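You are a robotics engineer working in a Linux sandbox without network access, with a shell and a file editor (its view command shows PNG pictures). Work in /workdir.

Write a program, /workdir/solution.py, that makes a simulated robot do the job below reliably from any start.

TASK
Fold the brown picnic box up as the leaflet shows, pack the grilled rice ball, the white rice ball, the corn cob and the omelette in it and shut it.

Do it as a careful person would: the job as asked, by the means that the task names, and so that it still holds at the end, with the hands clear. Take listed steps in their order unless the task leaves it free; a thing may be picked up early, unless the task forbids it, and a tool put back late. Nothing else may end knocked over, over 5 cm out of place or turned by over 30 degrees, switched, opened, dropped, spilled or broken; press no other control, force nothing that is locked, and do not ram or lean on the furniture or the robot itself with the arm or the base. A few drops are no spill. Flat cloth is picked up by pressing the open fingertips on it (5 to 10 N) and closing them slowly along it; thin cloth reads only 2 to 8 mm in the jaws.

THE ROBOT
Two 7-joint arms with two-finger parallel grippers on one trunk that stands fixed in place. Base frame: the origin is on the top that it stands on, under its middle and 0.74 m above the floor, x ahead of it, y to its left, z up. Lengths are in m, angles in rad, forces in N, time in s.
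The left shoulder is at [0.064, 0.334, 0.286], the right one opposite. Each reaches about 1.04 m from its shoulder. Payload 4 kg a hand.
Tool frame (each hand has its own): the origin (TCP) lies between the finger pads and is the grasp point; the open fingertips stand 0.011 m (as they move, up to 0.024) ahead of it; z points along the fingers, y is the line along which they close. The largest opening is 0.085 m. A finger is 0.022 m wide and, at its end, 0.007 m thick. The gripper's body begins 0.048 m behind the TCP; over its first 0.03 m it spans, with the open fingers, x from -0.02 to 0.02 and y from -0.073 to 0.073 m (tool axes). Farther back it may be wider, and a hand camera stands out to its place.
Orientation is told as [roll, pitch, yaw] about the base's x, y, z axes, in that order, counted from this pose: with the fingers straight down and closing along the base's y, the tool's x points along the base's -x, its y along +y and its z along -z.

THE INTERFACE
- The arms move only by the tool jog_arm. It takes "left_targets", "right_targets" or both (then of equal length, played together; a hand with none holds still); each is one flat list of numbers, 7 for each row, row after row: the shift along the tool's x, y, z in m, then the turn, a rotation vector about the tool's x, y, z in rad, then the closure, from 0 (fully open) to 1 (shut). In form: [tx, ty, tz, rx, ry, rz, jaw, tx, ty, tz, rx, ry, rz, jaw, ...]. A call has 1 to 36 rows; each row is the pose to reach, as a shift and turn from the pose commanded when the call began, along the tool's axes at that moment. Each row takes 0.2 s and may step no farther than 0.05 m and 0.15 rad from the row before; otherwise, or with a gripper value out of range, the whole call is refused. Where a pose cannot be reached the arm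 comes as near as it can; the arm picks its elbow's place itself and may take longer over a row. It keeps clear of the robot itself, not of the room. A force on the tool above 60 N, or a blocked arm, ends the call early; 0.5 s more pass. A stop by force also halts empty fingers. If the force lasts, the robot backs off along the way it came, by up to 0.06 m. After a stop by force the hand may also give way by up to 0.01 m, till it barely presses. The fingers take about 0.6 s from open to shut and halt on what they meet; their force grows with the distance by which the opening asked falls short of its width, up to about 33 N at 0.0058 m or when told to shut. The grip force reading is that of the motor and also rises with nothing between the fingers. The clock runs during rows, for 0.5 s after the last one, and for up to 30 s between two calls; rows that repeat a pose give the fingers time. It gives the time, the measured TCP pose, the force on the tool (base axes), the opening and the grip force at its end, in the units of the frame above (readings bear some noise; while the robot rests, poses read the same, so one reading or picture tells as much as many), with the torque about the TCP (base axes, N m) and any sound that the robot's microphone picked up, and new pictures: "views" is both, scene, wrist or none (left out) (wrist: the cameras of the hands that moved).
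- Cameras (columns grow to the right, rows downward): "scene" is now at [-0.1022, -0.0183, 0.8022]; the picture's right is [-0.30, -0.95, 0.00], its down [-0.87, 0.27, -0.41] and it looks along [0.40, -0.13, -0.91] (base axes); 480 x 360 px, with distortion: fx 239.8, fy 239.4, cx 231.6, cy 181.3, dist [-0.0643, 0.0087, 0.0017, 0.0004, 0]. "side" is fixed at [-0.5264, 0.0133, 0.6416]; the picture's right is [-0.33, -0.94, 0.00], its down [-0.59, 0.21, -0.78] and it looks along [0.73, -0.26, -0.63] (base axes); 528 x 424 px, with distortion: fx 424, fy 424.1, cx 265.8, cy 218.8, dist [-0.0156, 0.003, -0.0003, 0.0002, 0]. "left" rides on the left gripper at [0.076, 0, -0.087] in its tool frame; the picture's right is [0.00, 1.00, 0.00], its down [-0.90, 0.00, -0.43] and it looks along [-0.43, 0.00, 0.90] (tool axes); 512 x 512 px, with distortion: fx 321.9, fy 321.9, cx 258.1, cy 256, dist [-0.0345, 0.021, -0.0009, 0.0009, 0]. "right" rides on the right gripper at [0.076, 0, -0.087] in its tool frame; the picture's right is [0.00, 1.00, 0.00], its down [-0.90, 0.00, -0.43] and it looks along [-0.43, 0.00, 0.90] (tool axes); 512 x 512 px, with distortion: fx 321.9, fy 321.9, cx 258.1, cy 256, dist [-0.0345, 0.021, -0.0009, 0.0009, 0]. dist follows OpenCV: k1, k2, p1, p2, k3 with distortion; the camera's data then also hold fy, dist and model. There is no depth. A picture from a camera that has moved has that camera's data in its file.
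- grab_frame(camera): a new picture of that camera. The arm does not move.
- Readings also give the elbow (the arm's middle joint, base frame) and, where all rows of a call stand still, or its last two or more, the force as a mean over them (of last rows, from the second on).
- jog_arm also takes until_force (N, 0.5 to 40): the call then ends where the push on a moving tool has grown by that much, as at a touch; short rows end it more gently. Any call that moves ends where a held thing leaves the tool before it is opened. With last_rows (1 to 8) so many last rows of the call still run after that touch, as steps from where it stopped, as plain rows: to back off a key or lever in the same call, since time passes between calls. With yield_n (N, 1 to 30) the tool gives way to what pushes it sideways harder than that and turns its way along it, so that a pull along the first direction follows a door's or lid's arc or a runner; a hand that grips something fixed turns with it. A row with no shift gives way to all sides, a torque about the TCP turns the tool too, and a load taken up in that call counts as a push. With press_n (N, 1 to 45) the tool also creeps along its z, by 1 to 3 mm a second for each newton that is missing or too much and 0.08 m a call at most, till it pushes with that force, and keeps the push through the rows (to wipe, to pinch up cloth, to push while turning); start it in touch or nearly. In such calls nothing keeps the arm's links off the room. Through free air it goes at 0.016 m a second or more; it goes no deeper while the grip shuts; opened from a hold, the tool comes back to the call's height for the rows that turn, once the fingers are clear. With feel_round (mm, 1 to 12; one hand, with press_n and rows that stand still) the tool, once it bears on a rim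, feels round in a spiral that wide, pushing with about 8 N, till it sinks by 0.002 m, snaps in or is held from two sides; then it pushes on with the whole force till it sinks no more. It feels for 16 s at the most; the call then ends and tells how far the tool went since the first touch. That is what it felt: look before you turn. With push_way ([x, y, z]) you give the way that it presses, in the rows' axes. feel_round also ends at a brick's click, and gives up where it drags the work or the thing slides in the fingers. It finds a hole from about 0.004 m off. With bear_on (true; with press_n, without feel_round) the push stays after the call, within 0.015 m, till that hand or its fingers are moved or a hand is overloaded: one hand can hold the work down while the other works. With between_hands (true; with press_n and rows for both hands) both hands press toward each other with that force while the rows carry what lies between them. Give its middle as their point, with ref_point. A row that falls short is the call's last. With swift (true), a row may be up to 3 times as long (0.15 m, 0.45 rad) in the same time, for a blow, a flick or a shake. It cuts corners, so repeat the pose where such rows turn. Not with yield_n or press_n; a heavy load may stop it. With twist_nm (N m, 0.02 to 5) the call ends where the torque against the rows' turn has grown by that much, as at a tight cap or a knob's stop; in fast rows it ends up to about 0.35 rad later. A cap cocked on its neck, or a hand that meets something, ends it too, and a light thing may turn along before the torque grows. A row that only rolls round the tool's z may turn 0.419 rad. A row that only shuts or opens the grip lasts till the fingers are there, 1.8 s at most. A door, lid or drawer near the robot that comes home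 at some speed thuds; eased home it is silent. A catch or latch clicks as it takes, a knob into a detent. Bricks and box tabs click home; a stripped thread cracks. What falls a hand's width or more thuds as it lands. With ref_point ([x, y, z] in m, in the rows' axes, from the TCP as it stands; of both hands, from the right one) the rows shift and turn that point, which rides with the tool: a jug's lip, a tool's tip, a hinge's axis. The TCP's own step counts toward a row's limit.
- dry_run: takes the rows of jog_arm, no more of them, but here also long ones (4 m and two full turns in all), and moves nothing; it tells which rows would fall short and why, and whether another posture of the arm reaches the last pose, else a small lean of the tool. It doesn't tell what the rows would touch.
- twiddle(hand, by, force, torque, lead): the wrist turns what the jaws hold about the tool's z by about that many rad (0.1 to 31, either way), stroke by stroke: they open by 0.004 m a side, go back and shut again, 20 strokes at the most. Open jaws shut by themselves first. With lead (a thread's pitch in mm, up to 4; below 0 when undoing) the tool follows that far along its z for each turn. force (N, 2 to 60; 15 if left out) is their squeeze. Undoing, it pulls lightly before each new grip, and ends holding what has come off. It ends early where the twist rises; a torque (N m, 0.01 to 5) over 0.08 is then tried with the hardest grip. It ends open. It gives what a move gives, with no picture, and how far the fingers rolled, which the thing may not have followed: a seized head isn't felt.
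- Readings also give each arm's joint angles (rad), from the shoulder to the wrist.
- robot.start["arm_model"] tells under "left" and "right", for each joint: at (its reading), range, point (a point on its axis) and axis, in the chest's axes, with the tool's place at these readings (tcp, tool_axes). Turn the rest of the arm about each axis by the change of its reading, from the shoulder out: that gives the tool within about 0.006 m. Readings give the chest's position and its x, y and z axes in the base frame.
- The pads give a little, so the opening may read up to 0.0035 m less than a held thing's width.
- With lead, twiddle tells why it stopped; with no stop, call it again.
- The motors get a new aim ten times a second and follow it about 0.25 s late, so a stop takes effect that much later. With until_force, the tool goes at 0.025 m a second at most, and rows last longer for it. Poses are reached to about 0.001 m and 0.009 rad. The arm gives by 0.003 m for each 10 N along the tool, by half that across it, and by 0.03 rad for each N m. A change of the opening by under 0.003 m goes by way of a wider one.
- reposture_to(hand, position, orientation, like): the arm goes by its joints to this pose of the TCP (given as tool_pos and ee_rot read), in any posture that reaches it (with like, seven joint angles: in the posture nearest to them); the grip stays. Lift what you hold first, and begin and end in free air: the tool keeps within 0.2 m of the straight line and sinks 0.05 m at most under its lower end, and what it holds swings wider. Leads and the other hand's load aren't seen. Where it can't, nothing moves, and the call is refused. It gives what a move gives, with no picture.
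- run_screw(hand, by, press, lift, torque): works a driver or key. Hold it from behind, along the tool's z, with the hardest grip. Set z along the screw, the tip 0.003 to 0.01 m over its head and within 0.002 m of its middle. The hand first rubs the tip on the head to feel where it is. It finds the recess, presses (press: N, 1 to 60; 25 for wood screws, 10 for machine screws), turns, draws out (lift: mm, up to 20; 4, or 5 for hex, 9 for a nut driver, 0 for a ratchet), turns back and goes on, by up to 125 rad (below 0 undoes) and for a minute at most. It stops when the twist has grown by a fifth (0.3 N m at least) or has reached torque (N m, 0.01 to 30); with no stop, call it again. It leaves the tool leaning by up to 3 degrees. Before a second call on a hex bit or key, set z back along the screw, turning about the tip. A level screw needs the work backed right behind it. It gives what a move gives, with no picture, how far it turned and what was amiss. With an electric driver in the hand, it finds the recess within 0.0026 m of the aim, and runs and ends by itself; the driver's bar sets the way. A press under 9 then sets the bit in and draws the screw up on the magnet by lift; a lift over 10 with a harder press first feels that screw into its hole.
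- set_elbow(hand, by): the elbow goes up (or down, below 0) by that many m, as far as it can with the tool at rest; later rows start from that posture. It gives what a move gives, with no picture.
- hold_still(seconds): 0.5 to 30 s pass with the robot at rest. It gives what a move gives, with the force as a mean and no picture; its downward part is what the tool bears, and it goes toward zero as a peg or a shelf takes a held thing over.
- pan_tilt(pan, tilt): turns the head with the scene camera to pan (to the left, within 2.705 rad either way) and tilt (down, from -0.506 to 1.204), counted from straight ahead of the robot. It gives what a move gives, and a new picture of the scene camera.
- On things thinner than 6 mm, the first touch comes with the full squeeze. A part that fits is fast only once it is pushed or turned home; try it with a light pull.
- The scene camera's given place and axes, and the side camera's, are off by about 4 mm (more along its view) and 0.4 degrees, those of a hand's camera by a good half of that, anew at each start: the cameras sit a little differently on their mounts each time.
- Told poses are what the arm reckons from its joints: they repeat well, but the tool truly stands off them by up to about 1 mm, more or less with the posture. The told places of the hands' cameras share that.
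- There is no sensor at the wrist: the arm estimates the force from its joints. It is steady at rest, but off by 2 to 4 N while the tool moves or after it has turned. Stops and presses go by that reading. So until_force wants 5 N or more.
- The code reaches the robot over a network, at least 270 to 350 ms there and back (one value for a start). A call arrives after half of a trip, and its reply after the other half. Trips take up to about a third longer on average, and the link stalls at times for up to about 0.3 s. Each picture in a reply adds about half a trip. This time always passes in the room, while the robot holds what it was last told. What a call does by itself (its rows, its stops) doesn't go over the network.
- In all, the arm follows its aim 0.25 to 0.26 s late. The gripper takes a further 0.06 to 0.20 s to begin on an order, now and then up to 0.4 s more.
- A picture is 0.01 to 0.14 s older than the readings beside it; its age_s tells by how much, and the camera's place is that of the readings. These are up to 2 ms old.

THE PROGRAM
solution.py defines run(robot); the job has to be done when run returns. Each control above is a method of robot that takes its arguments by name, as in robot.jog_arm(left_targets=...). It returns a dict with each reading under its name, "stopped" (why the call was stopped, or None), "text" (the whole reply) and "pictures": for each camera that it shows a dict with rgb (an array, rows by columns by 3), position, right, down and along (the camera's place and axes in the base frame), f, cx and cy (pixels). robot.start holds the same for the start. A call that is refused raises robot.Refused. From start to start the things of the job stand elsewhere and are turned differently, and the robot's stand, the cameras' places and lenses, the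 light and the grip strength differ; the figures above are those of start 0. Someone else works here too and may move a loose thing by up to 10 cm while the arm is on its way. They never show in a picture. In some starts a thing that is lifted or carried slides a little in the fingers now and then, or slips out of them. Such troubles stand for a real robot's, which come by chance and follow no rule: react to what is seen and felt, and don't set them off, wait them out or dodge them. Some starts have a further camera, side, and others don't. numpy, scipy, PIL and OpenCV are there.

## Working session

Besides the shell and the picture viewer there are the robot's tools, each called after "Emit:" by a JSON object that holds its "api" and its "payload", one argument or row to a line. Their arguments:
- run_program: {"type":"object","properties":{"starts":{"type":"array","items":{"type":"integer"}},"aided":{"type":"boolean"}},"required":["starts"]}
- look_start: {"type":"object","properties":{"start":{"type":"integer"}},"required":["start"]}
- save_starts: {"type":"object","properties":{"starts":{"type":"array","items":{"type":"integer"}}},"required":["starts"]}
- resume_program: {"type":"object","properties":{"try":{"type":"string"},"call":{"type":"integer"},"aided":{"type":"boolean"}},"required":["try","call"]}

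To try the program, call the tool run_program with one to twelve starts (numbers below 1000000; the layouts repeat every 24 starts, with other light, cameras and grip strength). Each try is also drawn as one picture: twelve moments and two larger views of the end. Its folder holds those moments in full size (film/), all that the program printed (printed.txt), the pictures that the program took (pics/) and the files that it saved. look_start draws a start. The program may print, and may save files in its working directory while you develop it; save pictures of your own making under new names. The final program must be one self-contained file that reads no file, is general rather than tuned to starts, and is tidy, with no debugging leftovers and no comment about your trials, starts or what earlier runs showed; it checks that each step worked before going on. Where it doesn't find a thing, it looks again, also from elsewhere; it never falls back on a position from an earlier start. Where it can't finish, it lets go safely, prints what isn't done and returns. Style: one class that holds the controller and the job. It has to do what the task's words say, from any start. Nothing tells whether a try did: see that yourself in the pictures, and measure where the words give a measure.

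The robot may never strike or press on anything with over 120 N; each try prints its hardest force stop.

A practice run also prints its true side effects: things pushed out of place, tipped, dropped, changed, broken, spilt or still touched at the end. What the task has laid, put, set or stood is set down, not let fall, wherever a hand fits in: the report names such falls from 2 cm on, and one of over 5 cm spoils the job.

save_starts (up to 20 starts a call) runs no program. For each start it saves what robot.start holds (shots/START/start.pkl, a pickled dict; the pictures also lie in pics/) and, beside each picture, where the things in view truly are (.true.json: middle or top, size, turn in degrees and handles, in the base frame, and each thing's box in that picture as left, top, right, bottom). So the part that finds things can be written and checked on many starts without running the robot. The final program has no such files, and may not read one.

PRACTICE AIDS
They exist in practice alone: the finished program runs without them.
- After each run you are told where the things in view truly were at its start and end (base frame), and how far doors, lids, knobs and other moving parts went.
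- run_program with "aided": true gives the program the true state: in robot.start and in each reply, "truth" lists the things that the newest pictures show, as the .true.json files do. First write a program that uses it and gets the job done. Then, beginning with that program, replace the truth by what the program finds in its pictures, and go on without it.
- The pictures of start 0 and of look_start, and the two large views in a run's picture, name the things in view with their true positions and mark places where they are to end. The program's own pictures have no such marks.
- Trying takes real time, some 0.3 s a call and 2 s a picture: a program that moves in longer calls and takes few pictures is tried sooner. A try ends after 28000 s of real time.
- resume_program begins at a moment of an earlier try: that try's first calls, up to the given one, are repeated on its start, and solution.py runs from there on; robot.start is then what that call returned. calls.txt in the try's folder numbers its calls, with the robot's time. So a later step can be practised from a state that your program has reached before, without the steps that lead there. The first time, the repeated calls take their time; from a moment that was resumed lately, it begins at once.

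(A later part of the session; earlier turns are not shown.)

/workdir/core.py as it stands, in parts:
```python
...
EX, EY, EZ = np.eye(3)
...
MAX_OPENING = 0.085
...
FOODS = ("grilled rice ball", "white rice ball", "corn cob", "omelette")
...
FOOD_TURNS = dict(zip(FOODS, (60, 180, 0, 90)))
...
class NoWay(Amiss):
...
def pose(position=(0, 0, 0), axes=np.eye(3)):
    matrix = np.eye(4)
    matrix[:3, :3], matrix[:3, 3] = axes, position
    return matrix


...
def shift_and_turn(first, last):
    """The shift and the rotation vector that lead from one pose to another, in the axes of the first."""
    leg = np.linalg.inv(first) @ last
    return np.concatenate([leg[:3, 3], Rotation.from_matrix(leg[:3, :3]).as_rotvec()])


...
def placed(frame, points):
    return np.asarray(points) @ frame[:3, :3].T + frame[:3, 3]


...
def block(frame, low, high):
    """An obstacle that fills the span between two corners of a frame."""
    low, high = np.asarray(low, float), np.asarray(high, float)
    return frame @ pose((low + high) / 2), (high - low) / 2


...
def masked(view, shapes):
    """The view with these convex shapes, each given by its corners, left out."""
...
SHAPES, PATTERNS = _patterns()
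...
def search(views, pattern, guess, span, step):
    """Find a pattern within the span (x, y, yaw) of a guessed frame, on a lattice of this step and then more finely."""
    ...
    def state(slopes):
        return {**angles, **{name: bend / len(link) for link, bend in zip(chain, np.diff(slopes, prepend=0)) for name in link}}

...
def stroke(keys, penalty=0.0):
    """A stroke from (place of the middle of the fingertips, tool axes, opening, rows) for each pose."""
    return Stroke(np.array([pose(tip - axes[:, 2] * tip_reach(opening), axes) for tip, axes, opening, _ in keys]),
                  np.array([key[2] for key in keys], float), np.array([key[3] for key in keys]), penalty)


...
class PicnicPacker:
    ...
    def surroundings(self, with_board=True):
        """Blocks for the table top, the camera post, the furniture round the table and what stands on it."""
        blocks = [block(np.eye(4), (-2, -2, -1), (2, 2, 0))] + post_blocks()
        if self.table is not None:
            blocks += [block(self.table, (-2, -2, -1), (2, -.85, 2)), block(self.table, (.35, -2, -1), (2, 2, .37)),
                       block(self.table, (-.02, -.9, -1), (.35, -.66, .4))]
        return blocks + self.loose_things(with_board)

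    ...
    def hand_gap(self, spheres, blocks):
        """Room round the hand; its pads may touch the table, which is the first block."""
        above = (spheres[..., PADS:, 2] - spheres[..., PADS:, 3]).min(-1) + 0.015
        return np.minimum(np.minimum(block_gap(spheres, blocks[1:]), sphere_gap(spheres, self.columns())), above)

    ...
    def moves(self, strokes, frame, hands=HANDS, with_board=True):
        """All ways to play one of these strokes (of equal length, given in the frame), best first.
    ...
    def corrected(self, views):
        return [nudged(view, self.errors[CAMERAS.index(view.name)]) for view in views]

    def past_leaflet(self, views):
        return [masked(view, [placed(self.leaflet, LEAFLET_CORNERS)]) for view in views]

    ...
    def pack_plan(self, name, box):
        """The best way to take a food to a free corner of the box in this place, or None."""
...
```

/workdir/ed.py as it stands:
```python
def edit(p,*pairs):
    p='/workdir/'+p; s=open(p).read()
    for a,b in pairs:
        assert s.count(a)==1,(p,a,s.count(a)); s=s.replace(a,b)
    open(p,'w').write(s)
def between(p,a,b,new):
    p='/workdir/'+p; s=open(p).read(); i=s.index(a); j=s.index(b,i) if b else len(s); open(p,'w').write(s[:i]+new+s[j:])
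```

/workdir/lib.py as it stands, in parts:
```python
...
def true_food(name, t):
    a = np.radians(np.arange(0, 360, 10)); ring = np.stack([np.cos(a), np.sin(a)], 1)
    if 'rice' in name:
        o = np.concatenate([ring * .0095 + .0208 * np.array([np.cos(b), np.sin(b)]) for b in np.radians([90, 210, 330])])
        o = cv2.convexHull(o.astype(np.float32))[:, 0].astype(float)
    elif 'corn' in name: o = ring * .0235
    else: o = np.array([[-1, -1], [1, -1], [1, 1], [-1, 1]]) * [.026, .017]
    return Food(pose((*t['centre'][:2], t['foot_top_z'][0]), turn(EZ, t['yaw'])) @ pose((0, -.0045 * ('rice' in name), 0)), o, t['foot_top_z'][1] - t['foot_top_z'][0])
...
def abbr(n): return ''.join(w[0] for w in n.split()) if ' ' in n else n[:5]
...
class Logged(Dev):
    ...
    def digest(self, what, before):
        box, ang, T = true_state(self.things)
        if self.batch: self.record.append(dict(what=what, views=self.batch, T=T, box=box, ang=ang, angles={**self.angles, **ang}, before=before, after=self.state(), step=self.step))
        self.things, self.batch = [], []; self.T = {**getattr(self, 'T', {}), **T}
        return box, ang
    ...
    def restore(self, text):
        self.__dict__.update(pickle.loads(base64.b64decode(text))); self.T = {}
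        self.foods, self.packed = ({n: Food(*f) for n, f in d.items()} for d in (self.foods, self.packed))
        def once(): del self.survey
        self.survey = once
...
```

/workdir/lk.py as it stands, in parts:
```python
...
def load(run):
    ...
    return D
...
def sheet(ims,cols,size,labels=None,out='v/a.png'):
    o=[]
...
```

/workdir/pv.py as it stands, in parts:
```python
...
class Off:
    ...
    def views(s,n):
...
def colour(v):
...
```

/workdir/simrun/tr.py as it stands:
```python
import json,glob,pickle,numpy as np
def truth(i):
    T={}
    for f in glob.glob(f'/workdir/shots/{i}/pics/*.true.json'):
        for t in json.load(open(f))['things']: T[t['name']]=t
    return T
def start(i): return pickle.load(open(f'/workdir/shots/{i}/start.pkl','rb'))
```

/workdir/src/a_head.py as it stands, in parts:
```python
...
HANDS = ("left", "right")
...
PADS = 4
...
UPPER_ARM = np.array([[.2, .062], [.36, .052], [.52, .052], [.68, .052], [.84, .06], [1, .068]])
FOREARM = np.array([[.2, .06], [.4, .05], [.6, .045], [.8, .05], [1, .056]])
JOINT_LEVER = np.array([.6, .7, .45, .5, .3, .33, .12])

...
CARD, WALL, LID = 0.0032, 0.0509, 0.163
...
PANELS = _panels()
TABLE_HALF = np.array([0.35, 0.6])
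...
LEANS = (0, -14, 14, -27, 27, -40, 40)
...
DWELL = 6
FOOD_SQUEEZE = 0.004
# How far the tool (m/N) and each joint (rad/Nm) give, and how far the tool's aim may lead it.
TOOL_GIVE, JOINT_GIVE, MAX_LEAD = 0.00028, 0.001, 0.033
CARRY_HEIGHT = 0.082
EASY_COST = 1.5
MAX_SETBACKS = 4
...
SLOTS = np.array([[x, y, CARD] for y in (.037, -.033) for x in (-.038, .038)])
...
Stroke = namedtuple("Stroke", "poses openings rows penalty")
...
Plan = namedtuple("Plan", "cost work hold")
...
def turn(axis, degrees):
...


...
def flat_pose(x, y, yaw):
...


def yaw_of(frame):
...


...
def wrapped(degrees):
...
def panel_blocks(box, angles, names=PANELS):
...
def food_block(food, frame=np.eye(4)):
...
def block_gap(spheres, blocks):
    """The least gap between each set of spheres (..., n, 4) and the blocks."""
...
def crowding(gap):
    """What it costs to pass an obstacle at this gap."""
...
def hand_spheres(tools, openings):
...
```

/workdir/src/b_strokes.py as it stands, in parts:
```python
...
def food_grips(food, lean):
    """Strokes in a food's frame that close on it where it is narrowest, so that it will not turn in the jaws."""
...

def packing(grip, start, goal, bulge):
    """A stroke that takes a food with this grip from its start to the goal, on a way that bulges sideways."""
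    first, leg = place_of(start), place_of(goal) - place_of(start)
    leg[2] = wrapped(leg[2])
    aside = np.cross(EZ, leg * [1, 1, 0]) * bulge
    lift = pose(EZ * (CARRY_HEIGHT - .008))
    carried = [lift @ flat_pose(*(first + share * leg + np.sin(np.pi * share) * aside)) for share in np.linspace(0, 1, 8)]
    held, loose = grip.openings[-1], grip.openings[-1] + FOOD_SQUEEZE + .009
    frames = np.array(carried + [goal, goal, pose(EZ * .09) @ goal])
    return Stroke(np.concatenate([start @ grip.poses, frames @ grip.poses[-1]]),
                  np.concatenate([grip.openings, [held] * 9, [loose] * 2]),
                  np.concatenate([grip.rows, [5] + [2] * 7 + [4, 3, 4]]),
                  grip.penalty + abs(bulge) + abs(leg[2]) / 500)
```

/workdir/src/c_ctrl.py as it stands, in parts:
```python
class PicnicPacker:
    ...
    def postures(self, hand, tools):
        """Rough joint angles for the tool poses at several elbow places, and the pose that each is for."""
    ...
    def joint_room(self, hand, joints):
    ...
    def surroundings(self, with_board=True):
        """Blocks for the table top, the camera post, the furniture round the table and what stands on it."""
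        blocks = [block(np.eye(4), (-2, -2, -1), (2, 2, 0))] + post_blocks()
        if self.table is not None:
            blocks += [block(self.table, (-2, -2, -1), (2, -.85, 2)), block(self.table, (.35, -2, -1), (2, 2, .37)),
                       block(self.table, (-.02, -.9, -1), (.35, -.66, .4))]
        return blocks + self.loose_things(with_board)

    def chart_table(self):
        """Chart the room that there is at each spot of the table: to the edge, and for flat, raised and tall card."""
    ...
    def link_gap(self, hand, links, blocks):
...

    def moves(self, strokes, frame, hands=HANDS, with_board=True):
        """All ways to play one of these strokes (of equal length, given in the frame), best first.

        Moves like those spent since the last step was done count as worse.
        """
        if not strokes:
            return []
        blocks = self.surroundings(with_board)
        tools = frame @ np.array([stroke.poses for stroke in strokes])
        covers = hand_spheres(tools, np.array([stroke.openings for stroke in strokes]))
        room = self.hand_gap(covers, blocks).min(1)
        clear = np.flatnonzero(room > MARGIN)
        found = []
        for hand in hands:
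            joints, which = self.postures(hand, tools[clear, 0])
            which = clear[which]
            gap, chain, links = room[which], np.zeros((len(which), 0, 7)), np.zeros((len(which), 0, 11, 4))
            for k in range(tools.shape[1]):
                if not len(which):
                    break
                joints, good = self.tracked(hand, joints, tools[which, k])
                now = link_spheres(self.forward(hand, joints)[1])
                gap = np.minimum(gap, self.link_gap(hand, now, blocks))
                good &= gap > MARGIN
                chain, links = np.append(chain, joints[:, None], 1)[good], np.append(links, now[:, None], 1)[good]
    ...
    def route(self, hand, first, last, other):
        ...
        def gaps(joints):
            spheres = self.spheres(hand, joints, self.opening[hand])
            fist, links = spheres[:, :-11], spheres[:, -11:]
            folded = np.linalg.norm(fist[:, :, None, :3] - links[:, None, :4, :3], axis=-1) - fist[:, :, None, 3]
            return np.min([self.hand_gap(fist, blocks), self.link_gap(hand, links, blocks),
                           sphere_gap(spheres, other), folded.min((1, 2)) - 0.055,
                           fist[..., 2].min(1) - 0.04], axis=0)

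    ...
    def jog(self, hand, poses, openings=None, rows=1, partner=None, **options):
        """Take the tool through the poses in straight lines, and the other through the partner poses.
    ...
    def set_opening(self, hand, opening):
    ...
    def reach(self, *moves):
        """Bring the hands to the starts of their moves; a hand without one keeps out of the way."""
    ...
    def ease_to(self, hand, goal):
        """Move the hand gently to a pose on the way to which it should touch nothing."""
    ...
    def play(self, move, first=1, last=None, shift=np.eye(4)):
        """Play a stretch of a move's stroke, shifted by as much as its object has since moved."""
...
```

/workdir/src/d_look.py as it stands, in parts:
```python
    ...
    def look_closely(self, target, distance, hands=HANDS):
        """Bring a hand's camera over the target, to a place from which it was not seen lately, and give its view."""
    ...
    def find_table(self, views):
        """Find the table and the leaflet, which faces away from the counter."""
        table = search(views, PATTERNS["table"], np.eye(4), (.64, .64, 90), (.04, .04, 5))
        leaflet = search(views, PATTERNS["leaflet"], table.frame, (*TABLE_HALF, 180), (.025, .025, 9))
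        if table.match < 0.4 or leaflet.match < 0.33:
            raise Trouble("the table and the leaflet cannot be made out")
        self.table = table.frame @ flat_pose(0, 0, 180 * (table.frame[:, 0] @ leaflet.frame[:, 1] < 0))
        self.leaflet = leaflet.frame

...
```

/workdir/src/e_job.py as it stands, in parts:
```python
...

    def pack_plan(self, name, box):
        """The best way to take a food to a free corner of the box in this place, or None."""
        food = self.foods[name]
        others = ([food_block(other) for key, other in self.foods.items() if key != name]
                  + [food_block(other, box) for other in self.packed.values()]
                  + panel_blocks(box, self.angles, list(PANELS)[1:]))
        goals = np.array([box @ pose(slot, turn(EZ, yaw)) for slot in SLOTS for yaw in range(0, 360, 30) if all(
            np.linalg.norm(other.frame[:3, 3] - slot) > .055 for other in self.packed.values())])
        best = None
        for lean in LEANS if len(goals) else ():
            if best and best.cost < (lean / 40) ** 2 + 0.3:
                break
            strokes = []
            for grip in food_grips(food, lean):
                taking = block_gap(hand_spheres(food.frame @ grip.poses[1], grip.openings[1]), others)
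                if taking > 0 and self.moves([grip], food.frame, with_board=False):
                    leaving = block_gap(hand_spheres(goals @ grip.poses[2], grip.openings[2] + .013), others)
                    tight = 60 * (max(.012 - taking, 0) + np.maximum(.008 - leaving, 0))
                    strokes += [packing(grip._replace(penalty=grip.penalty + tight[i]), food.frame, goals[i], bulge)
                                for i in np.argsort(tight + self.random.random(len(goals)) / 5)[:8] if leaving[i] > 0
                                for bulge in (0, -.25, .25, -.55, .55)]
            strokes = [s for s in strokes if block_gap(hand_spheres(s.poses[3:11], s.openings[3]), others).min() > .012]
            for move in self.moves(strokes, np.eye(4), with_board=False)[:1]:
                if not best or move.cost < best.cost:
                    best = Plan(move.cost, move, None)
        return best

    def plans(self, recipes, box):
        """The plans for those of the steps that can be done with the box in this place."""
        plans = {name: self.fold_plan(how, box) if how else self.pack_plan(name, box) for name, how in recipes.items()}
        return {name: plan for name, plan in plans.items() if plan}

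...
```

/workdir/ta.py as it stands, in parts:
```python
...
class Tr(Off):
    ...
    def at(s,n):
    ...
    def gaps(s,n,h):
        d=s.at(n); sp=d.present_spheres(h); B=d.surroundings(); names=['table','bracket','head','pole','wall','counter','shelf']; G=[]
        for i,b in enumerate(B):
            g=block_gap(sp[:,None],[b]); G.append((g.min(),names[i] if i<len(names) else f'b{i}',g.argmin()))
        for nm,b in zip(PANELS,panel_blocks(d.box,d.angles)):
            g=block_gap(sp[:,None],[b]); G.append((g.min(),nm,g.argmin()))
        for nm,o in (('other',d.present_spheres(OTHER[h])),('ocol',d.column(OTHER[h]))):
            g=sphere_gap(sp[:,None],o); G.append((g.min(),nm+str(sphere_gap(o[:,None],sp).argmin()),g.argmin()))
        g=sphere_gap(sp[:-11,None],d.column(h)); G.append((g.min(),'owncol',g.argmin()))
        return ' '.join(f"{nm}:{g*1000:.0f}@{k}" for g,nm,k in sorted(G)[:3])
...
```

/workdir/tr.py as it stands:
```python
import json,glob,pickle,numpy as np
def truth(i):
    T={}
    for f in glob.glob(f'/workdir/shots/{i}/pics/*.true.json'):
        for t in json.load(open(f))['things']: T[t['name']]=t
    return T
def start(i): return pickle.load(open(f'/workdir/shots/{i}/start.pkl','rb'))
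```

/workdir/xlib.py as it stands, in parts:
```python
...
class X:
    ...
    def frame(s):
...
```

View /workdir/v/a.png

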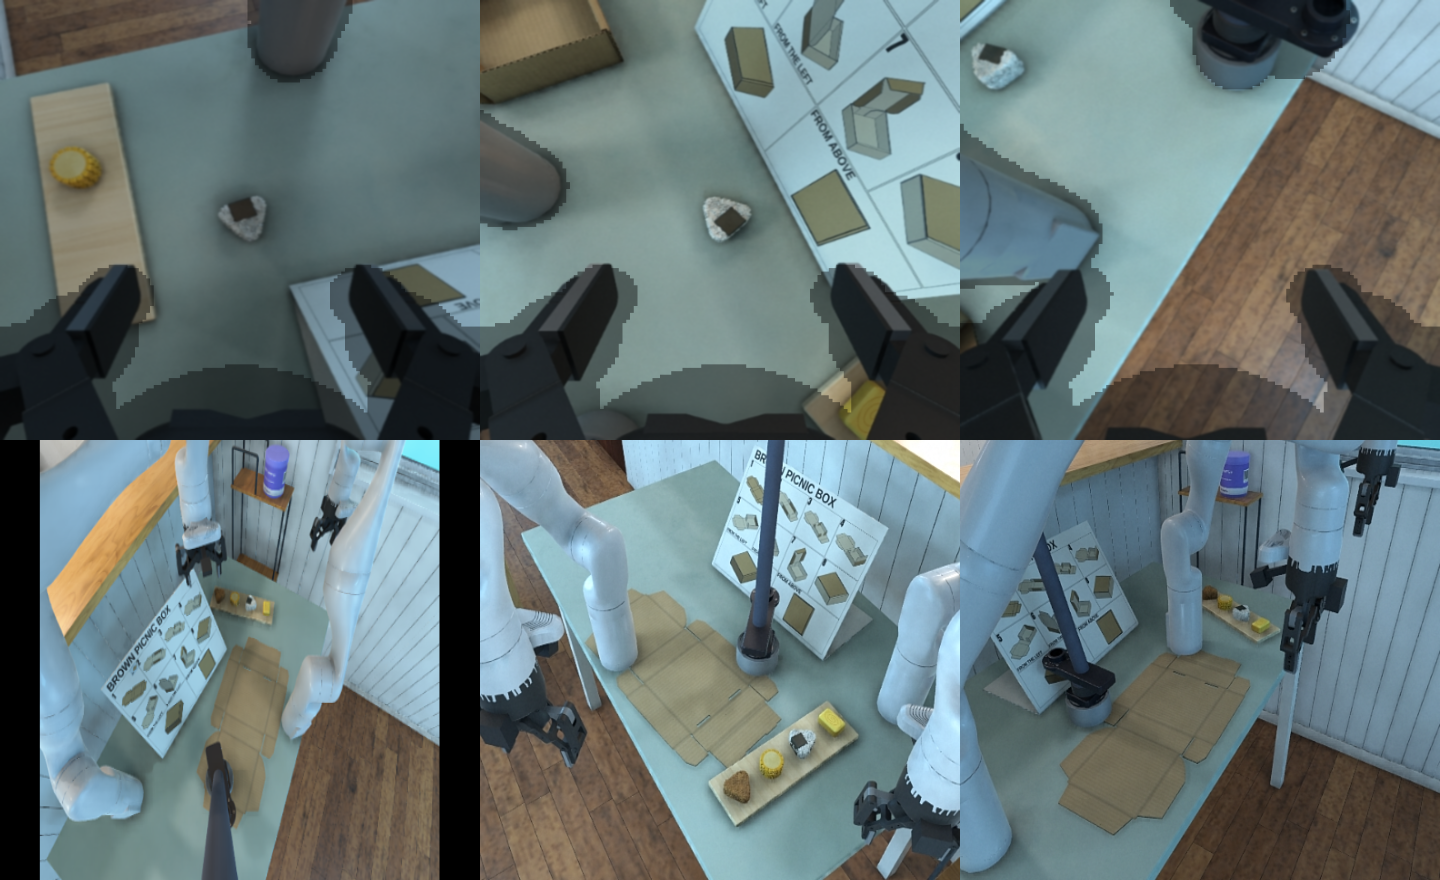

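```bash
cd /workdir && export OMP_NUM_THREADS=1 OPENBLAS_NUM_THREADS=1 && cat er.py; grep -v "^#[0-9]*   " runs/063_start29/log.txt | tail -8 | cut -c1-120; python3 - <<'E'
from ed import *
edit('src/c_ctrl.py',
('''                       block(self.table, (-.02, -.9, -1), (.35, -.66, .4))]''','''                       block(self.table, (.41, -2, 0), (2, 2, .7)), block(self.table, (-.02, -.9, -1), (.35, -.66, .4))]'''))
edit('src/d_look.py',("leaflet.match < 0.33","leaflet.match < 0.42"))
edit('ta.py',("'counter','shelf'","'counter','things','shelf'"))
E
cat > mkres.py <<'E'
"""mkres.py RUN CALL body.py : build a resume solution"""
import pickle,base64,sys,os
S=pickle.load(open(f'runs/{sys.argv[1]}/states.pkl','rb'))[int(sys.argv[2])]
open('v/res.py','w').write(f"\nSAVED={base64.b64encode(pickle.dumps(S))!r}\n"+open(sys.argv[3]).read()); os.system('./mk v/res.py')
E
cat > ed1.py <<'E'
class Dropper(Logged):
    def drop(self, name, frac):
        self.chart_table(); plan = self.pack_plan(name, self.box); move = plan.work; hand = move.hand; poses = move.stroke.poses
        self.reach(move); self.ease_to(hand, poses[1]); self.play(move, first=2, last=4)
        line = np.concatenate([[poses[k] @ pose(l[:3] * s, Rotation.from_rotvec(l[3:] * s).as_matrix()) for s in np.arange(0, 1, .05)] for k in range(3, len(poses) - 4) for l in [shift_and_turn(poses[k], poses[k + 1])]])
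        mid = np.linalg.inv(self.box) @ line @ np.linalg.inv(poses[1]) @ self.foods[name].frame
        k = np.argmax(np.abs(mid[:, :2, 3]).max(1) < frac)
        self.jog(hand, list(line[20:k:20]) + [line[k]], rows=2); self.set_opening(hand, MAX_OPENING)
        self.jog(hand, [pose(EZ * .1) @ self.aim[hand]]); del self.foods[name]
        return (self.box @ mid[k])[:3, 3] * [1, 1, 0]
def run(robot):
    d = Dropper(robot); d.restore(SAVED); del d.survey
    try:
        for name, frac in DROPS:
            spot = d.drop(name, frac); before = d.state(); d.eyes = []
            for k in range(3): d.look_closely(spot, .26)
            d.digest('drop ' + name, before); t = d.T.get(name)
            print(name, frac, placed(np.linalg.inv(d.box), spot).round(3), t and (placed(np.linalg.inv(d.box), t['centre']).round(3), {k: v for k, v in t.items() if k not in ('name', 'box')}))
    finally:
        pickle.dump(dict(record=d.record, start={k: v for k, v in d.robot.start.items() if k != 'pictures'}, mounts=d.mounts), open('looks.pkl', 'wb'))
DROPS = list(zip(FOODS, (.075, .095, .07, .1)))
E
```

```text
def run(robot):
    d = Aided(robot); d.opening = dict(left=0, right=0); h = 'left'
    d.things = robot.start['truth']
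    for c in CAMERAS: r = robot.grab_frame(camera=c); d.things += r['truth']
    d.digest('x'); unloaded = d.force(h); log = []
    def show():
        log.append({s: (d.joints(s), d.aim[s], d.force(s), d.reading[s + '_moment']) for s in HANDS})
        print(*((d.box[:3,:3].T @ d.force(s)).round(0) for s in HANDS), *((placed(np.linalg.inv(d.box) @ T, [0, 0, .024]) * 1000).round(1) for T in (d.tool(h), d.tool('right'))), str(d.reading['stopped'])[:30])
    show()
    d.jog(h, [pose(-EZ * (HOVER - CARD)) @ d.aim[h]], rows=3)
    axes = d.aim[h][:3, :3]
    for _ in range(4):
        missing = -EZ * 38 + d.force(h) - unloaded
        d.jog(h, [pose(axes @ (ARM_GIVE * (missing @ axes))) @ d.aim[h]] * 2, rows=2)
    show(); d.reading = robot.hold_still(seconds=3); show()
    d.jog('right', [pose(-EZ * (HOVER + .002)) @ d.aim['right']], rows=3); show()
    for _ in range(5):
        d.jog('right', [pose(d.box[:3, 0] * .0046) @ d.aim['right']], rows=2); show()
    pickle.dump(log, open('log.pkl', 'wb'))
#310 BACK 0.5 r(4,300)z(0.2,0.0)x(-1.0,0.0) l(41,-83)z(-0.2,-0.0)x(-1.0,0.0) at(279.8,-398.5,131.6) t1330
#334 GRB 0.6 r(-308,-133)z(0.2,-0.0)x(-1.0,0.1)  at(279.5,-398.6,131.5) t1405
#357 WRB 0.7 r(-253,-278)z(0.1,0.2)x(-0.2,-0.9)  at(279.4,-398.4,131.5) t1466
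#375 CC 0.6 r(-278,-208)z(0.2,0.1)x(-0.9,-0.4)  at(279.5,-398.6,131.6) t1510
#393 OMELE 0.7 r(-214,-356)z(0.2,0.1)x(-0.8,-0.5)  at(279.5,-398.8,131.6) t1551
#412 SHIFT 3 to (335.2,-370.8,131.6) t1599
#423 LID 0.9 r(-0,299)z(0.2,-0.0)x(-0.0,-1.0) l(40,33)z(-0.5,-0.0)x(-0.0,-1.0) at(335.5,-371.0,131.5) t1633
#458 END real 1755
```

```bash
cd /workdir && export OMP_NUM_THREADS=1 OPENBLAS_NUM_THREADS=1 && python3 mkres.py 063_start29 334 ed1.py && python3 -c "import solution"
```

```text
(no output)
```

Emit:
{"api": "resume_program", "payload": {
  "try": "063_start29",
  "call": 334,
  "aided": true
}}

```text
start 29: the program ran to its end; ended at 1096 s after 68 calls; force stops 0; side effects: picnic grilled was dropped, not set down; picnic white was dropped, not set down; picnic corn was dropped, not set down; picnic egg was dropped, not set down; grilled rice ball was let fall 7 cm into its place; white rice ball was let fall 7 cm into its place; picture: runs/064_start29/film.png
truly, at the start (base frame, m): brown picnic box middle [0.32, -0.366, 0.002], turned 67.0 degrees; grilled rice ball middle [0.591, -0.538, 0.025], turned 5.0 degrees; brown picnic box inside top [0.318, -0.365, 0.003], turned 67.0 degrees; white rice ball middle [0.662, -0.392, 0.025], turned -33.0 degrees; corn cob middle [0.626, -0.469, 0.026], turned -25.0 degrees; omelette middle [0.693, -0.322, 0.023], turned -19.0 degrees; leaflet middle [0.484, -0.069, 0.133], turned -47.0 degrees; brown picnic box front wall middle [0.423, -0.409, 0.002], turned to -0.0 degrees (shut 90.0, open 0.0); brown picnic box wall top middle [0.45, -0.42, 0.002], turned to -0.0 degrees (shut 90.0, open 0.0); brown picnic box left front ear middle [0.38, -0.513, 0.002], turned to -0.0 degrees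 (shut 90.0, open 0.0); brown picnic box inner wall middle [0.476, -0.431, 0.002], turned to -0.0 degrees (shut 90.0, open 0.0); brown picnic box right back ear middle [0.26, -0.219, 0.002], turned to 0.0 degrees (shut 90.0, open 0.0); brown picnic box right side middle [0.363, -0.262, 0.002], turned to 0.0 degrees (shut 90.0, open 0.0); brown picnic box left side middle [0.276, -0.469, 0.002], turned to 0.0 degrees (shut 90.0, open 0.0); brown picnic box right front ear middle [0.467, -0.306, 0.002], turned to -0.0 degrees (shut 90.0, open 0.0); brown picnic box right lid wing middle [0.154, -0.186, 0.002], turned to 0.0 degrees (shut 90.0, open 0.0)
truly, at the end (base frame, m): brown picnic box middle [0.28, -0.398, 0.002], turned 132.0 degrees; grilled rice ball middle [0.356, -0.416, 0.021], turned 37.0 degrees; brown picnic box inside top [0.279, -0.4, 0.003], turned 132.0 degrees; white rice ball middle [0.46, -0.384, 0.013], turned -142.0 degrees; corn cob middle [0.309, -0.453, 0.026], turned 38.0 degrees; omelette middle [0.421, -0.374, 0.026], turned -51.0 degrees; brown picnic box left front ear middle [0.38, -0.385, 0.027], turned to 89.6 degrees (shut 90.0, open 0.0); brown picnic box wall top middle [0.343, -0.343, 0.052], turned to 91.3 degrees (shut 90.0, open 0.0); brown picnic box left side middle [0.337, -0.463, 0.027], turned to 90.7 degrees (shut 90.0, open 0.0); brown picnic box inner wall middle [0.34, -0.345, 0.027], turned to 87.9 degrees (shut 90.0, open 0.0); brown picnic box front wall middle [0.345, -0.341, 0.027], turned to 89.5 degrees (shut 90.0, open 0.0); brown picnic box right front ear middle [0.305, -0.301, 0.027], turned to 89.6 degrees (shut 90.0, open 0.0); brown picnic box left back ear middle [0.256, -0.497, 0.027], turned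 to 89.3 degrees (shut 90.0, open 0.0); brown picnic box right side middle [0.223, -0.334, 0.027], turned to 90.8 degrees (shut 90.0, open 0.0); brown picnic box back wall middle [0.2, -0.47, 0.016], turned to 35.0 degrees (shut 90.0, open 0.0); brown picnic box right back ear middle [0.179, -0.411, 0.027], turned to 89.3 degrees (shut 90.0, open 0.0)
truly, parts that move: brown picnic box front wall turns from 90 (shut) to 0 (open) degrees: -0 at the start, -0.1 to 90.5 on the way, 89.5 at the end; brown picnic box wall top turns from 90 (shut) to 0 (open) degrees: -0 at the start, -0.9 to 98.3 on the way, 91.3 at the end; brown picnic box left front ear turns from 90 (shut) to 0 (open) degrees: -0 at the start, -78.8 to 94.4 on the way, 89.6 at the end; brown picnic box inner wall turns from 90 (shut) to 0 (open) degrees: -0 at the start, -0 to 109 on the way, 87.9 at the end; brown picnic box right back ear turns from 90 (shut) to 0 (open) degrees: 0 at the start, -78.9 to 90.7 on the way, 89.3 at the end; brown picnic box right side turns from 90 (shut) to 0 (open) degrees: 0 at the start, 0 to 161.2 on the way, 90.8 at the end; brown picnic box left side turns from 90 (shut) to 0 (open) degrees: 0 at the start, 0 to 161.3 on the way, 90.7 at the end; brown picnic box right front ear turns from 90 (shut) to 0 (open) degrees: -0 at the start, -78.8 to 103.4 on the way, 89.6 at the end
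grilled rice ball 0.075 [-0.075 -0.046  0.   ] (array([-0.064, -0.046,  0.021]), {'centre': [0.356, -0.416, 0.021], 'size': [0.055, 0.05, 0.026], 'yaw': 37.0, 'tilt': 90, 'foot_top_z': [-0.015, 0.057]})
white rice ball 0.095 [-0.092 -0.095  0.   ] (array([-0.105, -0.139,  0.013]), {'centre': [0.453, -0.385, 0.013], 'size': [0.055, 0.05, 0.026], 'yaw': -131.0, 'tilt': 180, 'foot_top_z': [0.0, 0.027]})
corn cob 0.07 [-0.069  0.006  0.   ] (array([-0.06 ,  0.014,  0.026]), {'centre': [0.309, -0.453, 0.026], 'size': [0.047, 0.047, 0.027], 'yaw': 38.0, 'tilt': 90, 'foot_top_z': [-0.001, 0.053]})
omelette 0.1 [-0.074 -0.098  0.   ] (array([-0.075, -0.122,  0.026]), {'centre': [0.421, -0.374, 0.026], 'size': [0.052, 0.034, 0.022], 'yaw': -51.0, 'tilt': 90, 'foot_top_z': [0.0, 0.052]})
```

```bash
cd /workdir && export OMP_NUM_THREADS=1 OPENBLAS_NUM_THREADS=1 && python3 - <<'E'
from pv import *
O=Off('064_start29'); ims=[]
for n in range(len(O.R)):
    for v in O.views(n): ims.append(colour(v).astype(np.uint8)[96:366,121:391])
sheet(ims,6,270)
E
```

```text
(no output)
```

View /workdir/v/a.png

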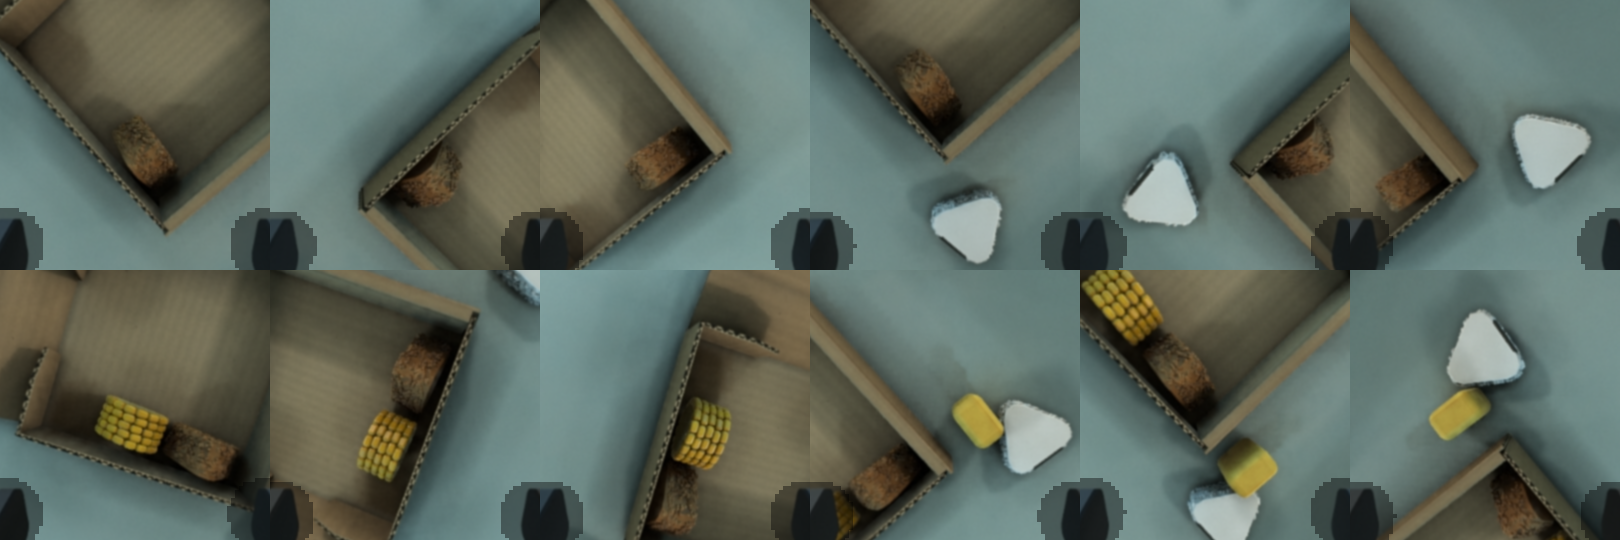

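```bash
cd /workdir
export OMP_NUM_THREADS=1 OPENBLAS_NUM_THREADS=1 && python3 - <<'E'
from ed import *
between('src/b_strokes.py','def packing(',None,'''def bulging(start, goal, bulge, count):
    """Points of a way over the table between two frames that bulges sideways."""
    shares, leg = np.linspace(0, 1, count)[:, None], (goal - start)[:3, 3]
    return (start[:3, 3] + shares * leg + np.sin(np.pi * shares) * np.cross(EZ, leg) * bulge) * [1, 1, 0]


def packing(grip, start, goal, bulge):
    """A stroke that takes a food with this grip from its start to the goal."""
    yaws = yaw_of(start) + np.linspace(0, wrapped(yaw_of(goal) - yaw_of(start)), 10)
    carried = [pose(spot + EZ * CARRY_HEIGHT, axes)
               for spot, axes in zip(bulging(start, goal, bulge, 10), turn(np.outer(yaws, EZ), 1))]
    held, loose = grip.openings[-1], grip.openings[-1] + FOOD_RELEASE
    frames = np.array(carried + [goal, goal, pose(EZ * .09) @ goal])
    return Stroke(np.concatenate([start @ grip.poses, frames @ grip.poses[-1]]),
                  np.concatenate([grip.openings, [held] * 11, [loose] * 2]),
                  np.concatenate([grip.rows, [5, 2] + [1] * 7 + [2, 4, 3, 4]]), grip.penalty + np.ptp(yaws) / 500)


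''')
edit('src/a_head.py',("FOOD_SQUEEZE = 0.004\n","FOOD_SQUEEZE, FOOD_RELEASE = 0.004, 0.013\n"),
("CARRY_HEIGHT = 0.082\n","""CARRY_HEIGHT = 0.074
# Spheres that roughly cover a carried food and the hand above it.
CARRIED = np.array([[0, 0, .07, .025], [0, 0, .17, .06], [0, 0, .25, .06]])
"""))
between('src/e_job.py','    def pack_plan','    def plans','''    def carry_bulges(self, start, goal, blocks):
        """The bulges, with their costs, that make the way between two frames short, clear and safely over the table."""
        bulges = np.linspace(-.6, .6, 25)
        ways = np.array([bulging(start, goal, bulge, 30) for bulge in bulges])
        gaps = self.hand_gap(np.insert(ways, 3, 0, axis=2)[:, :, None] + CARRIED, blocks)
        edges = (TABLE_HALF - np.abs(placed(np.linalg.inv(self.table), ways)[..., :2])).min(-1)
        lengths = np.linalg.norm(np.diff(ways, axis=1), axis=2).sum(1)
        costs = lengths * (1.5 + 2 * (crowding(gaps) + crowding(edges - .04)).mean(1)) - 0.6
        return [(bulges[i], max(costs[i], 0)) for i in np.argsort(costs)[[0, 2, 5]]]

    def pack_plan(self, name, box):
        """The best way to take a food to a free corner of the box in this place, or None."""
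        food = self.foods[name]
        foods = ([food_block(other) for key, other in self.foods.items() if key != name]
                 + [food_block(other, box) for other in self.packed.values()])
        others = foods + panel_blocks(box, self.angles, list(PANELS)[1:])
        blocks = self.surroundings(False) + others
        slots = [box @ pose(slot) for slot in SLOTS if block_gap(np.append(placed(box, slot), .029)[None], foods) > 0]
        goals = np.array([slot @ flat_pose(0, 0, yaw) for slot in slots for yaw in range(0, 360, 30)])
        bulges = [self.carry_bulges(food.frame, slot, blocks) for slot in slots]
        best = None
        for lean in LEANS if slots else ():
            choices = []
            for grip in food_grips(food, lean):
                taking = block_gap(hand_spheres(food.frame @ grip.poses[1], grip.openings[1]), others)
                leaving = block_gap(hand_spheres(goals @ grip.poses[2], grip.openings[2] + FOOD_RELEASE), others)
                costs = grip.penalty + 60 * (max(.012 - taking, 0) + np.maximum(.008 - leaving, 0))
                choices += [(costs[i] + cost, grip, goals[i], bulge) for i in np.flatnonzero(np.minimum(taking, leaving) > 0)
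                            for bulge, cost in bulges[i // 12] if not best or costs[i] + cost + 0.3 < best.cost]
            choices.sort(key=lambda choice: choice[0] + self.random.random())
            strokes = [packing(grip._replace(penalty=cost), food.frame, goal, bulge) for cost, grip, goal, bulge in choices[:100]]
            for move in self.moves(self.clear_between_poses(strokes, blocks), np.eye(4), with_board=False)[:1]:
                if not best or move.cost < best.cost:
                    best = Plan(move.cost, move, None)
        return best

    def clear_between_poses(self, strokes, blocks):
        """The packing strokes that keep the hand clear of the blocks all the way while it carries the food."""
        covers = (hand_spheres(s.poses[3:-3], s.openings[3]) for s in strokes)
        return [s for s, cover in zip(strokes, covers)
                if self.hand_gap(np.linspace(cover[:-1], cover[1:], 4), blocks).min() > .014]

''')
E
./mk ea.py; cat > t23.py <<'E'
from ta import *
import cProfile,pstats
pr=cProfile.Profile(); pr.enable()
for run,n in (('063_start29',334),('063_start32',470),('063_start46',504),('063_start7',512),('063_start33',511)):
    X=Tr(run); d=X.at(n); d.chart_table(); out=[]
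    for name in list(d.foods):
        t=time.time(); p=d.pack_plan(name,d.box); out.append(f"{abbr(name)} {p and round(p.cost,2)} {time.time()-t:.1f}s")
    print(run,*out)
pr.disable(); pstats.Stats(pr).sort_stats('cumtime').print_stats(14)
E
python3 t23.py | cut -c1-130 | grep -v "^$"
```

```text
Traceback (most recent call last):
  File "/workdir/t23.py", line 7, in <module>
    t=time.time(); p=d.pack_plan(name,d.box); out.append(f"{abbr(name)} {p and round(p.cost,2)} {time.time()-t:.1f}s")
                     ~~~~~~~~~~~^^^^^^^^^^^^
  File "/workdir/lib.py", line 1626, in pack_plan
    bulges = [self.carry_bulges(food.frame, slot, blocks) for slot in slots]
              ~~~~~~~~~~~~~~~~~^^^^^^^^^^^^^^^^^^^^^^^^^^
  File "/workdir/lib.py", line 1611, in carry_bulges
    gaps = self.hand_gap(np.insert(ways, 3, 0, axis=2)[:, :, None] + CARRIED, blocks)
  File "/workdir/lib.py", line 1104, in hand_gap
    above = (spheres[..., PADS:, 2] - spheres[..., PADS:, 3]).min(-1) + 0.015
            ~~~~~~~~~~~~~~~~~~~~~~~~~~~~~~~~~~~~~~~~~~~~~~~~~~~~~^^^^
ValueError: zero-size array to reduction operation minimum which has no identity
```

```bash
cd /workdir && export OMP_NUM_THREADS=1 OPENBLAS_NUM_THREADS=1 && python3 - <<'E'
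from ed import *
edit('src/c_ctrl.py',("spheres[..., PADS:, 3]).min(-1) + 0.015","spheres[..., PADS:, 3]).min(-1, initial=1) + 0.015"),
('''    def moves(self, strokes''','''    def within_reach(self, hand, tools):
        """Which of the tool poses the hand can take, judged roughly."""
        joints, which = self.postures(hand, tools)
        if len(which):
            spheres, blocks = self.spheres(hand, joints, MAX_OPENING / 2), self.surroundings(False)
            which = which[np.min([self.joint_room(hand, joints), self.hand_gap(spheres[:, :-LINKS], blocks),
                                  self.link_gap(hand, spheres[:, -LINKS:], blocks)], axis=0) > 0]
        return np.isin(np.arange(len(tools)), which)

    def moves(self, strokes'''),
("np.zeros((len(which), 0, 11, 4))","np.zeros((len(which), 0, LINKS, 4))"),
("spheres[:, :-11], spheres[:, -11:]","spheres[:, :-LINKS], spheres[:, -LINKS:]"))
edit('src/a_head.py',("JOINT_LEVER = ","LINKS = len(UPPER_ARM) + len(FOREARM)\nJOINT_LEVER = "))
between('src/e_job.py','        best = None\n        for lean in LEANS if slots','    def clear_between','''        best = None
        for lean, hand in itertools.product(LEANS, HANDS if slots else ()):
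            grips, choices, bound = food_grips(food, lean), [], best.cost - 0.3 if best else np.inf
            for grip in itertools.compress(grips, self.within_reach(hand, food.frame @ [grip.poses[1] for grip in grips])):
                taking = block_gap(hand_spheres(food.frame @ grip.poses[1], grip.openings[1]), others)
                if taking > 0 and grip.penalty < bound:
                    leaving = block_gap(hand_spheres(goals @ grip.poses[2], grip.openings[2] + FOOD_RELEASE), others)
                    costs = grip.penalty + 60 * (max(.012 - taking, 0) + np.maximum(.008 - leaving, 0))
                    free = np.flatnonzero((leaving > 0) & (costs < bound))
                    choices += [(grip._replace(penalty=costs[i] + cost), food.frame, goals[i], bulge)
                                for i in free[self.within_reach(hand, goals[free] @ grip.poses[2])]
                                for bulge, cost in bulges[i // 12] if costs[i] + cost < bound]
            choices.sort(key=lambda choice: choice[0].penalty + self.random.random())
            strokes = self.clear_between_poses([packing(*choice) for choice in choices[:50]], blocks)
            for move in self.moves(strokes, np.eye(4), [hand], with_board=False)[:1]:
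                if not best or move.cost < best.cost:
                    best = Plan(move.cost, move, None)
        return best

''')
E
./mk ea.py; python3 t23.py | cut -c1-130 | grep -v "^$"
```

```text
063_start29 grb 0.6 0.5s wrb 0.63 0.3s cc 0.62 0.4s omele 0.95 0.3s
063_start32 grb None 0.7s wrb 1.35 0.6s cc 2.25 1.0s omele 1.43 0.3s
063_start46 grb 2.07 0.6s wrb 1.95 0.7s cc 2.1 1.1s omele None 0.8s
063_start7 grb 2.42 0.6s wrb 1.81 0.7s cc 2.12 1.0s omele 1.24 0.5s
063_start33 omele 1.63 0.5s
         4103685 function calls (4103280 primitive calls) in 11.524 seconds
   Ordered by: cumulative time
   List reduced from 316 to 14 due to restriction <14>
   ncalls  tottime  percall  cumtime  percall filename:lineno(function)
       17    0.114    0.007   10.701    0.629 /workdir/lib.py:1627(pack_plan)
     6997    2.754    0.000    3.650    0.001 /workdir/lib.py:266(block_gap)
     3958    0.063    0.000    3.445    0.001 /workdir/lib.py:1103(hand_gap)
      238    0.023    0.000    3.279    0.014 /workdir/lib.py:1656(clear_between_poses)
      238    0.070    0.000    2.839    0.012 /workdir/lib.py:1122(moves)
      913    0.026    0.000    2.180    0.002 /workdir/lib.py:1113(within_reach)
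      775    0.251    0.000    1.901    0.002 /workdir/lib.py:1027(tracked)
     4591    0.711    0.000    1.334    0.000 /workdir/lib.py:977(forward)
     5454    0.481    0.000    1.085    0.000 /workdir/lib.py:278(sphere_gap)
   204419    1.040    0.000    1.040    0.000 {method 'reduce' of 'numpy.ufunc' objects}
     3124    0.189    0.000    0.858    0.000 /workdir/lib.py:933(packing)
      966    0.480    0.000    0.813    0.001 /workdir/lib.py:997(postures)
     1491    0.009    0.000    0.661    0.000 /workdir/lib.py:1108(link_gap)
```

```bash
cd /workdir && export OMP_NUM_THREADS=1 OPENBLAS_NUM_THREADS=1 && cat > t24.py <<'E'
from pv import *
import sys
# true and best false matches of every food in single close views
for run,rng in eval(sys.argv[1]):
    O=Off(run); d=O.d; T={}
    for n,r in enumerate(O.R):
        T.update(r['T'])
        if n not in rng: continue
        d.__dict__.update(r['after'])
        for v in d.past_leaflet(d.corrected(O.views(n))):
            if v.name=='scene': continue
            c=v.frame[:3,3]-v.frame[:3,2]*v.frame[2,3]/v.frame[2,2]; s=f"{run[-2:]} {n}"
            hid=[placed(pose(T[f]['centre']),np.array(list(itertools.product((-.025,.025),(-.025,.025),(-.015,.015))))) for f in FOODS if f in T]
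            for f in FOODS:
                w=search([masked(v,hid)],PATTERNS[f],pose(c),(.2,.2,FOOD_TURNS[f]),(.008,.008,20)); s+=f" | {abbr(f)[:2]} F{w.match:.2f}/{w.share:.1f}"
                if f in T and T[f].get('tilt',0) in (0,180):
                    t=search([v],PATTERNS[f],true_food(f,T[f]).frame,(.012,.012,FOOD_TURNS[f]),(.006,.006,20))
                    if t.share>.6: s+=f" T{t.match:.2f}@{T[f]['foot_top_z'][0]*1000:.0f}"
            print(s,flush=True)
E
(python3 t24.py "[('063_start46',range(55,72))]" > v/o1.txt & python3 t24.py "[('063_start7',range(49,57)),('064_start29',(1,3))]" > v/o2.txt; wait); cat v/o1.txt v/o2.txt
```

```text
46 55 | gr F0.51/1.0 | wr F0.24/1.0 | cc F0.05/1.0 T0.85@12 | om F0.17/1.0
46 56 | gr F0.36/1.0 | wr F0.24/1.0 T0.67@0 | cc F0.08/0.6 T0.85@12 | om F0.15/0.9
46 57 | gr F0.51/1.0 | wr F0.27/1.0 | cc F0.06/1.0 T0.86@12 | om F0.16/1.0
46 58 | gr F0.58/1.0 T0.91@3 | wr F0.35/1.0 | cc F0.22/1.0 | om F0.39/1.0 T0.84@3
46 59 | gr F0.57/1.0 | wr F0.46/1.0 | cc F0.21/1.0 | om F0.25/1.0
46 60 | gr F0.35/1.0 | wr F0.27/1.0 | cc F0.05/1.0 | om F0.15/1.0
46 61 | gr F0.40/1.0 | wr F0.26/1.0 | cc F0.07/1.0 | om F0.13/1.0
46 62 | gr F0.41/1.0 | wr F0.26/1.0 | cc F0.08/1.0 | om F0.13/1.0
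46 63 | gr F0.46/1.0 | wr F0.32/1.0 | cc F0.33/0.2 | om F0.13/1.0
46 64 | gr F0.70/0.7 T0.94@3 | wr F0.74/0.4 | cc F0.09/1.0 | om F0.21/0.7 T0.85@3
46 65 | gr F0.46/1.0 | wr F0.43/0.8 | cc F0.08/1.0 | om F0.31/1.0
46 65 | gr F0.61/1.0 T0.91@3 | wr F0.38/1.0 | cc F0.17/1.0 | om F0.38/1.0 T0.81@3
46 65 | gr F0.57/1.0 T0.85@3 | wr F0.47/1.0 | cc F0.20/1.0 | om F0.41/1.0 T0.79@3
46 66 | gr F0.51/1.0 | wr F0.31/1.0 | cc F0.06/1.0 T0.85@12 | om F0.19/1.0
46 67 | gr F0.50/1.0 | wr F0.17/1.0 T0.67@0 | cc F0.06/1.0 T0.88@12 | om F0.10/1.0
46 68 | gr F0.52/1.0 | wr F0.22/1.0 T0.68@0 | cc F0.06/1.0 T0.87@12 | om F0.14/1.0
46 69 | gr F0.64/1.0 T0.88@3 | wr F0.40/1.0 | cc F0.22/1.0 | om F0.41/1.0 T0.83@3
46 70 | gr F0.76/0.6 | wr F0.28/1.0 | cc F0.18/0.5 | om F0.12/1.0
46 71 | gr F0.40/1.0 | wr F0.30/1.0 | cc F0.04/0.9 | om F0.16/1.0
t7 49 | gr F0.79/0.7 T0.94@12 | wr F0.64/0.7 | cc F0.27/0.6 T0.86@12 | om F0.13/0.7 T0.86@12
t7 50 | gr F0.15/1.0 | wr F0.17/0.5 T0.70@0 | cc F0.02/0.6 | om F0.05/0.7
t7 51 | gr F0.72/0.7 T0.96@12 | wr F0.38/1.0 | cc F0.23/1.0 T0.85@12 | om F0.24/1.0 T0.83@12
t7 52 | gr F0.55/1.0 | wr F0.28/1.0 | cc F0.09/1.0 | om F0.10/1.0
t7 53 | gr F0.54/1.0 | wr F0.36/1.0 | cc F0.13/1.0 | om F0.16/1.0
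t7 54 | gr F0.57/1.0 | wr F0.29/1.0 T0.73@0 | cc F0.08/1.0 | om F0.18/0.7
t7 55 | gr F0.18/1.0 | wr F0.09/1.0 T0.71@0 | cc F0.04/0.5 | om F0.04/0.8
t7 56 | gr F0.25/1.0 | wr F0.12/1.0 T0.73@0 | cc F0.04/0.3 | om F0.04/0.8
29 1 | gr F0.58/1.0 | wr F0.46/0.6 T0.66@0 | cc F0.10/1.0 | om F0.09/1.0
29 1 | gr F0.60/1.0 | wr F0.36/0.9 T0.61@0 | cc F0.25/0.4 | om F0.14/1.0
29 1 | gr F0.52/1.0 | wr F0.27/1.0 T0.67@0 | cc F0.14/1.0 | om F0.08/1.0
29 3 | gr F0.46/1.0 | wr F0.27/1.0 T0.68@0 | cc F0.12/1.0 | om F0.09/1.0
29 3 | gr F0.71/0.8 | wr F0.24/1.0 T0.56@0 | cc F0.10/0.9 | om F0.08/1.0
29 3 | gr F0.69/0.5 | wr F0.29/0.9 T0.65@0 | cc F0.21/0.4 | om F0.06/0.9
```

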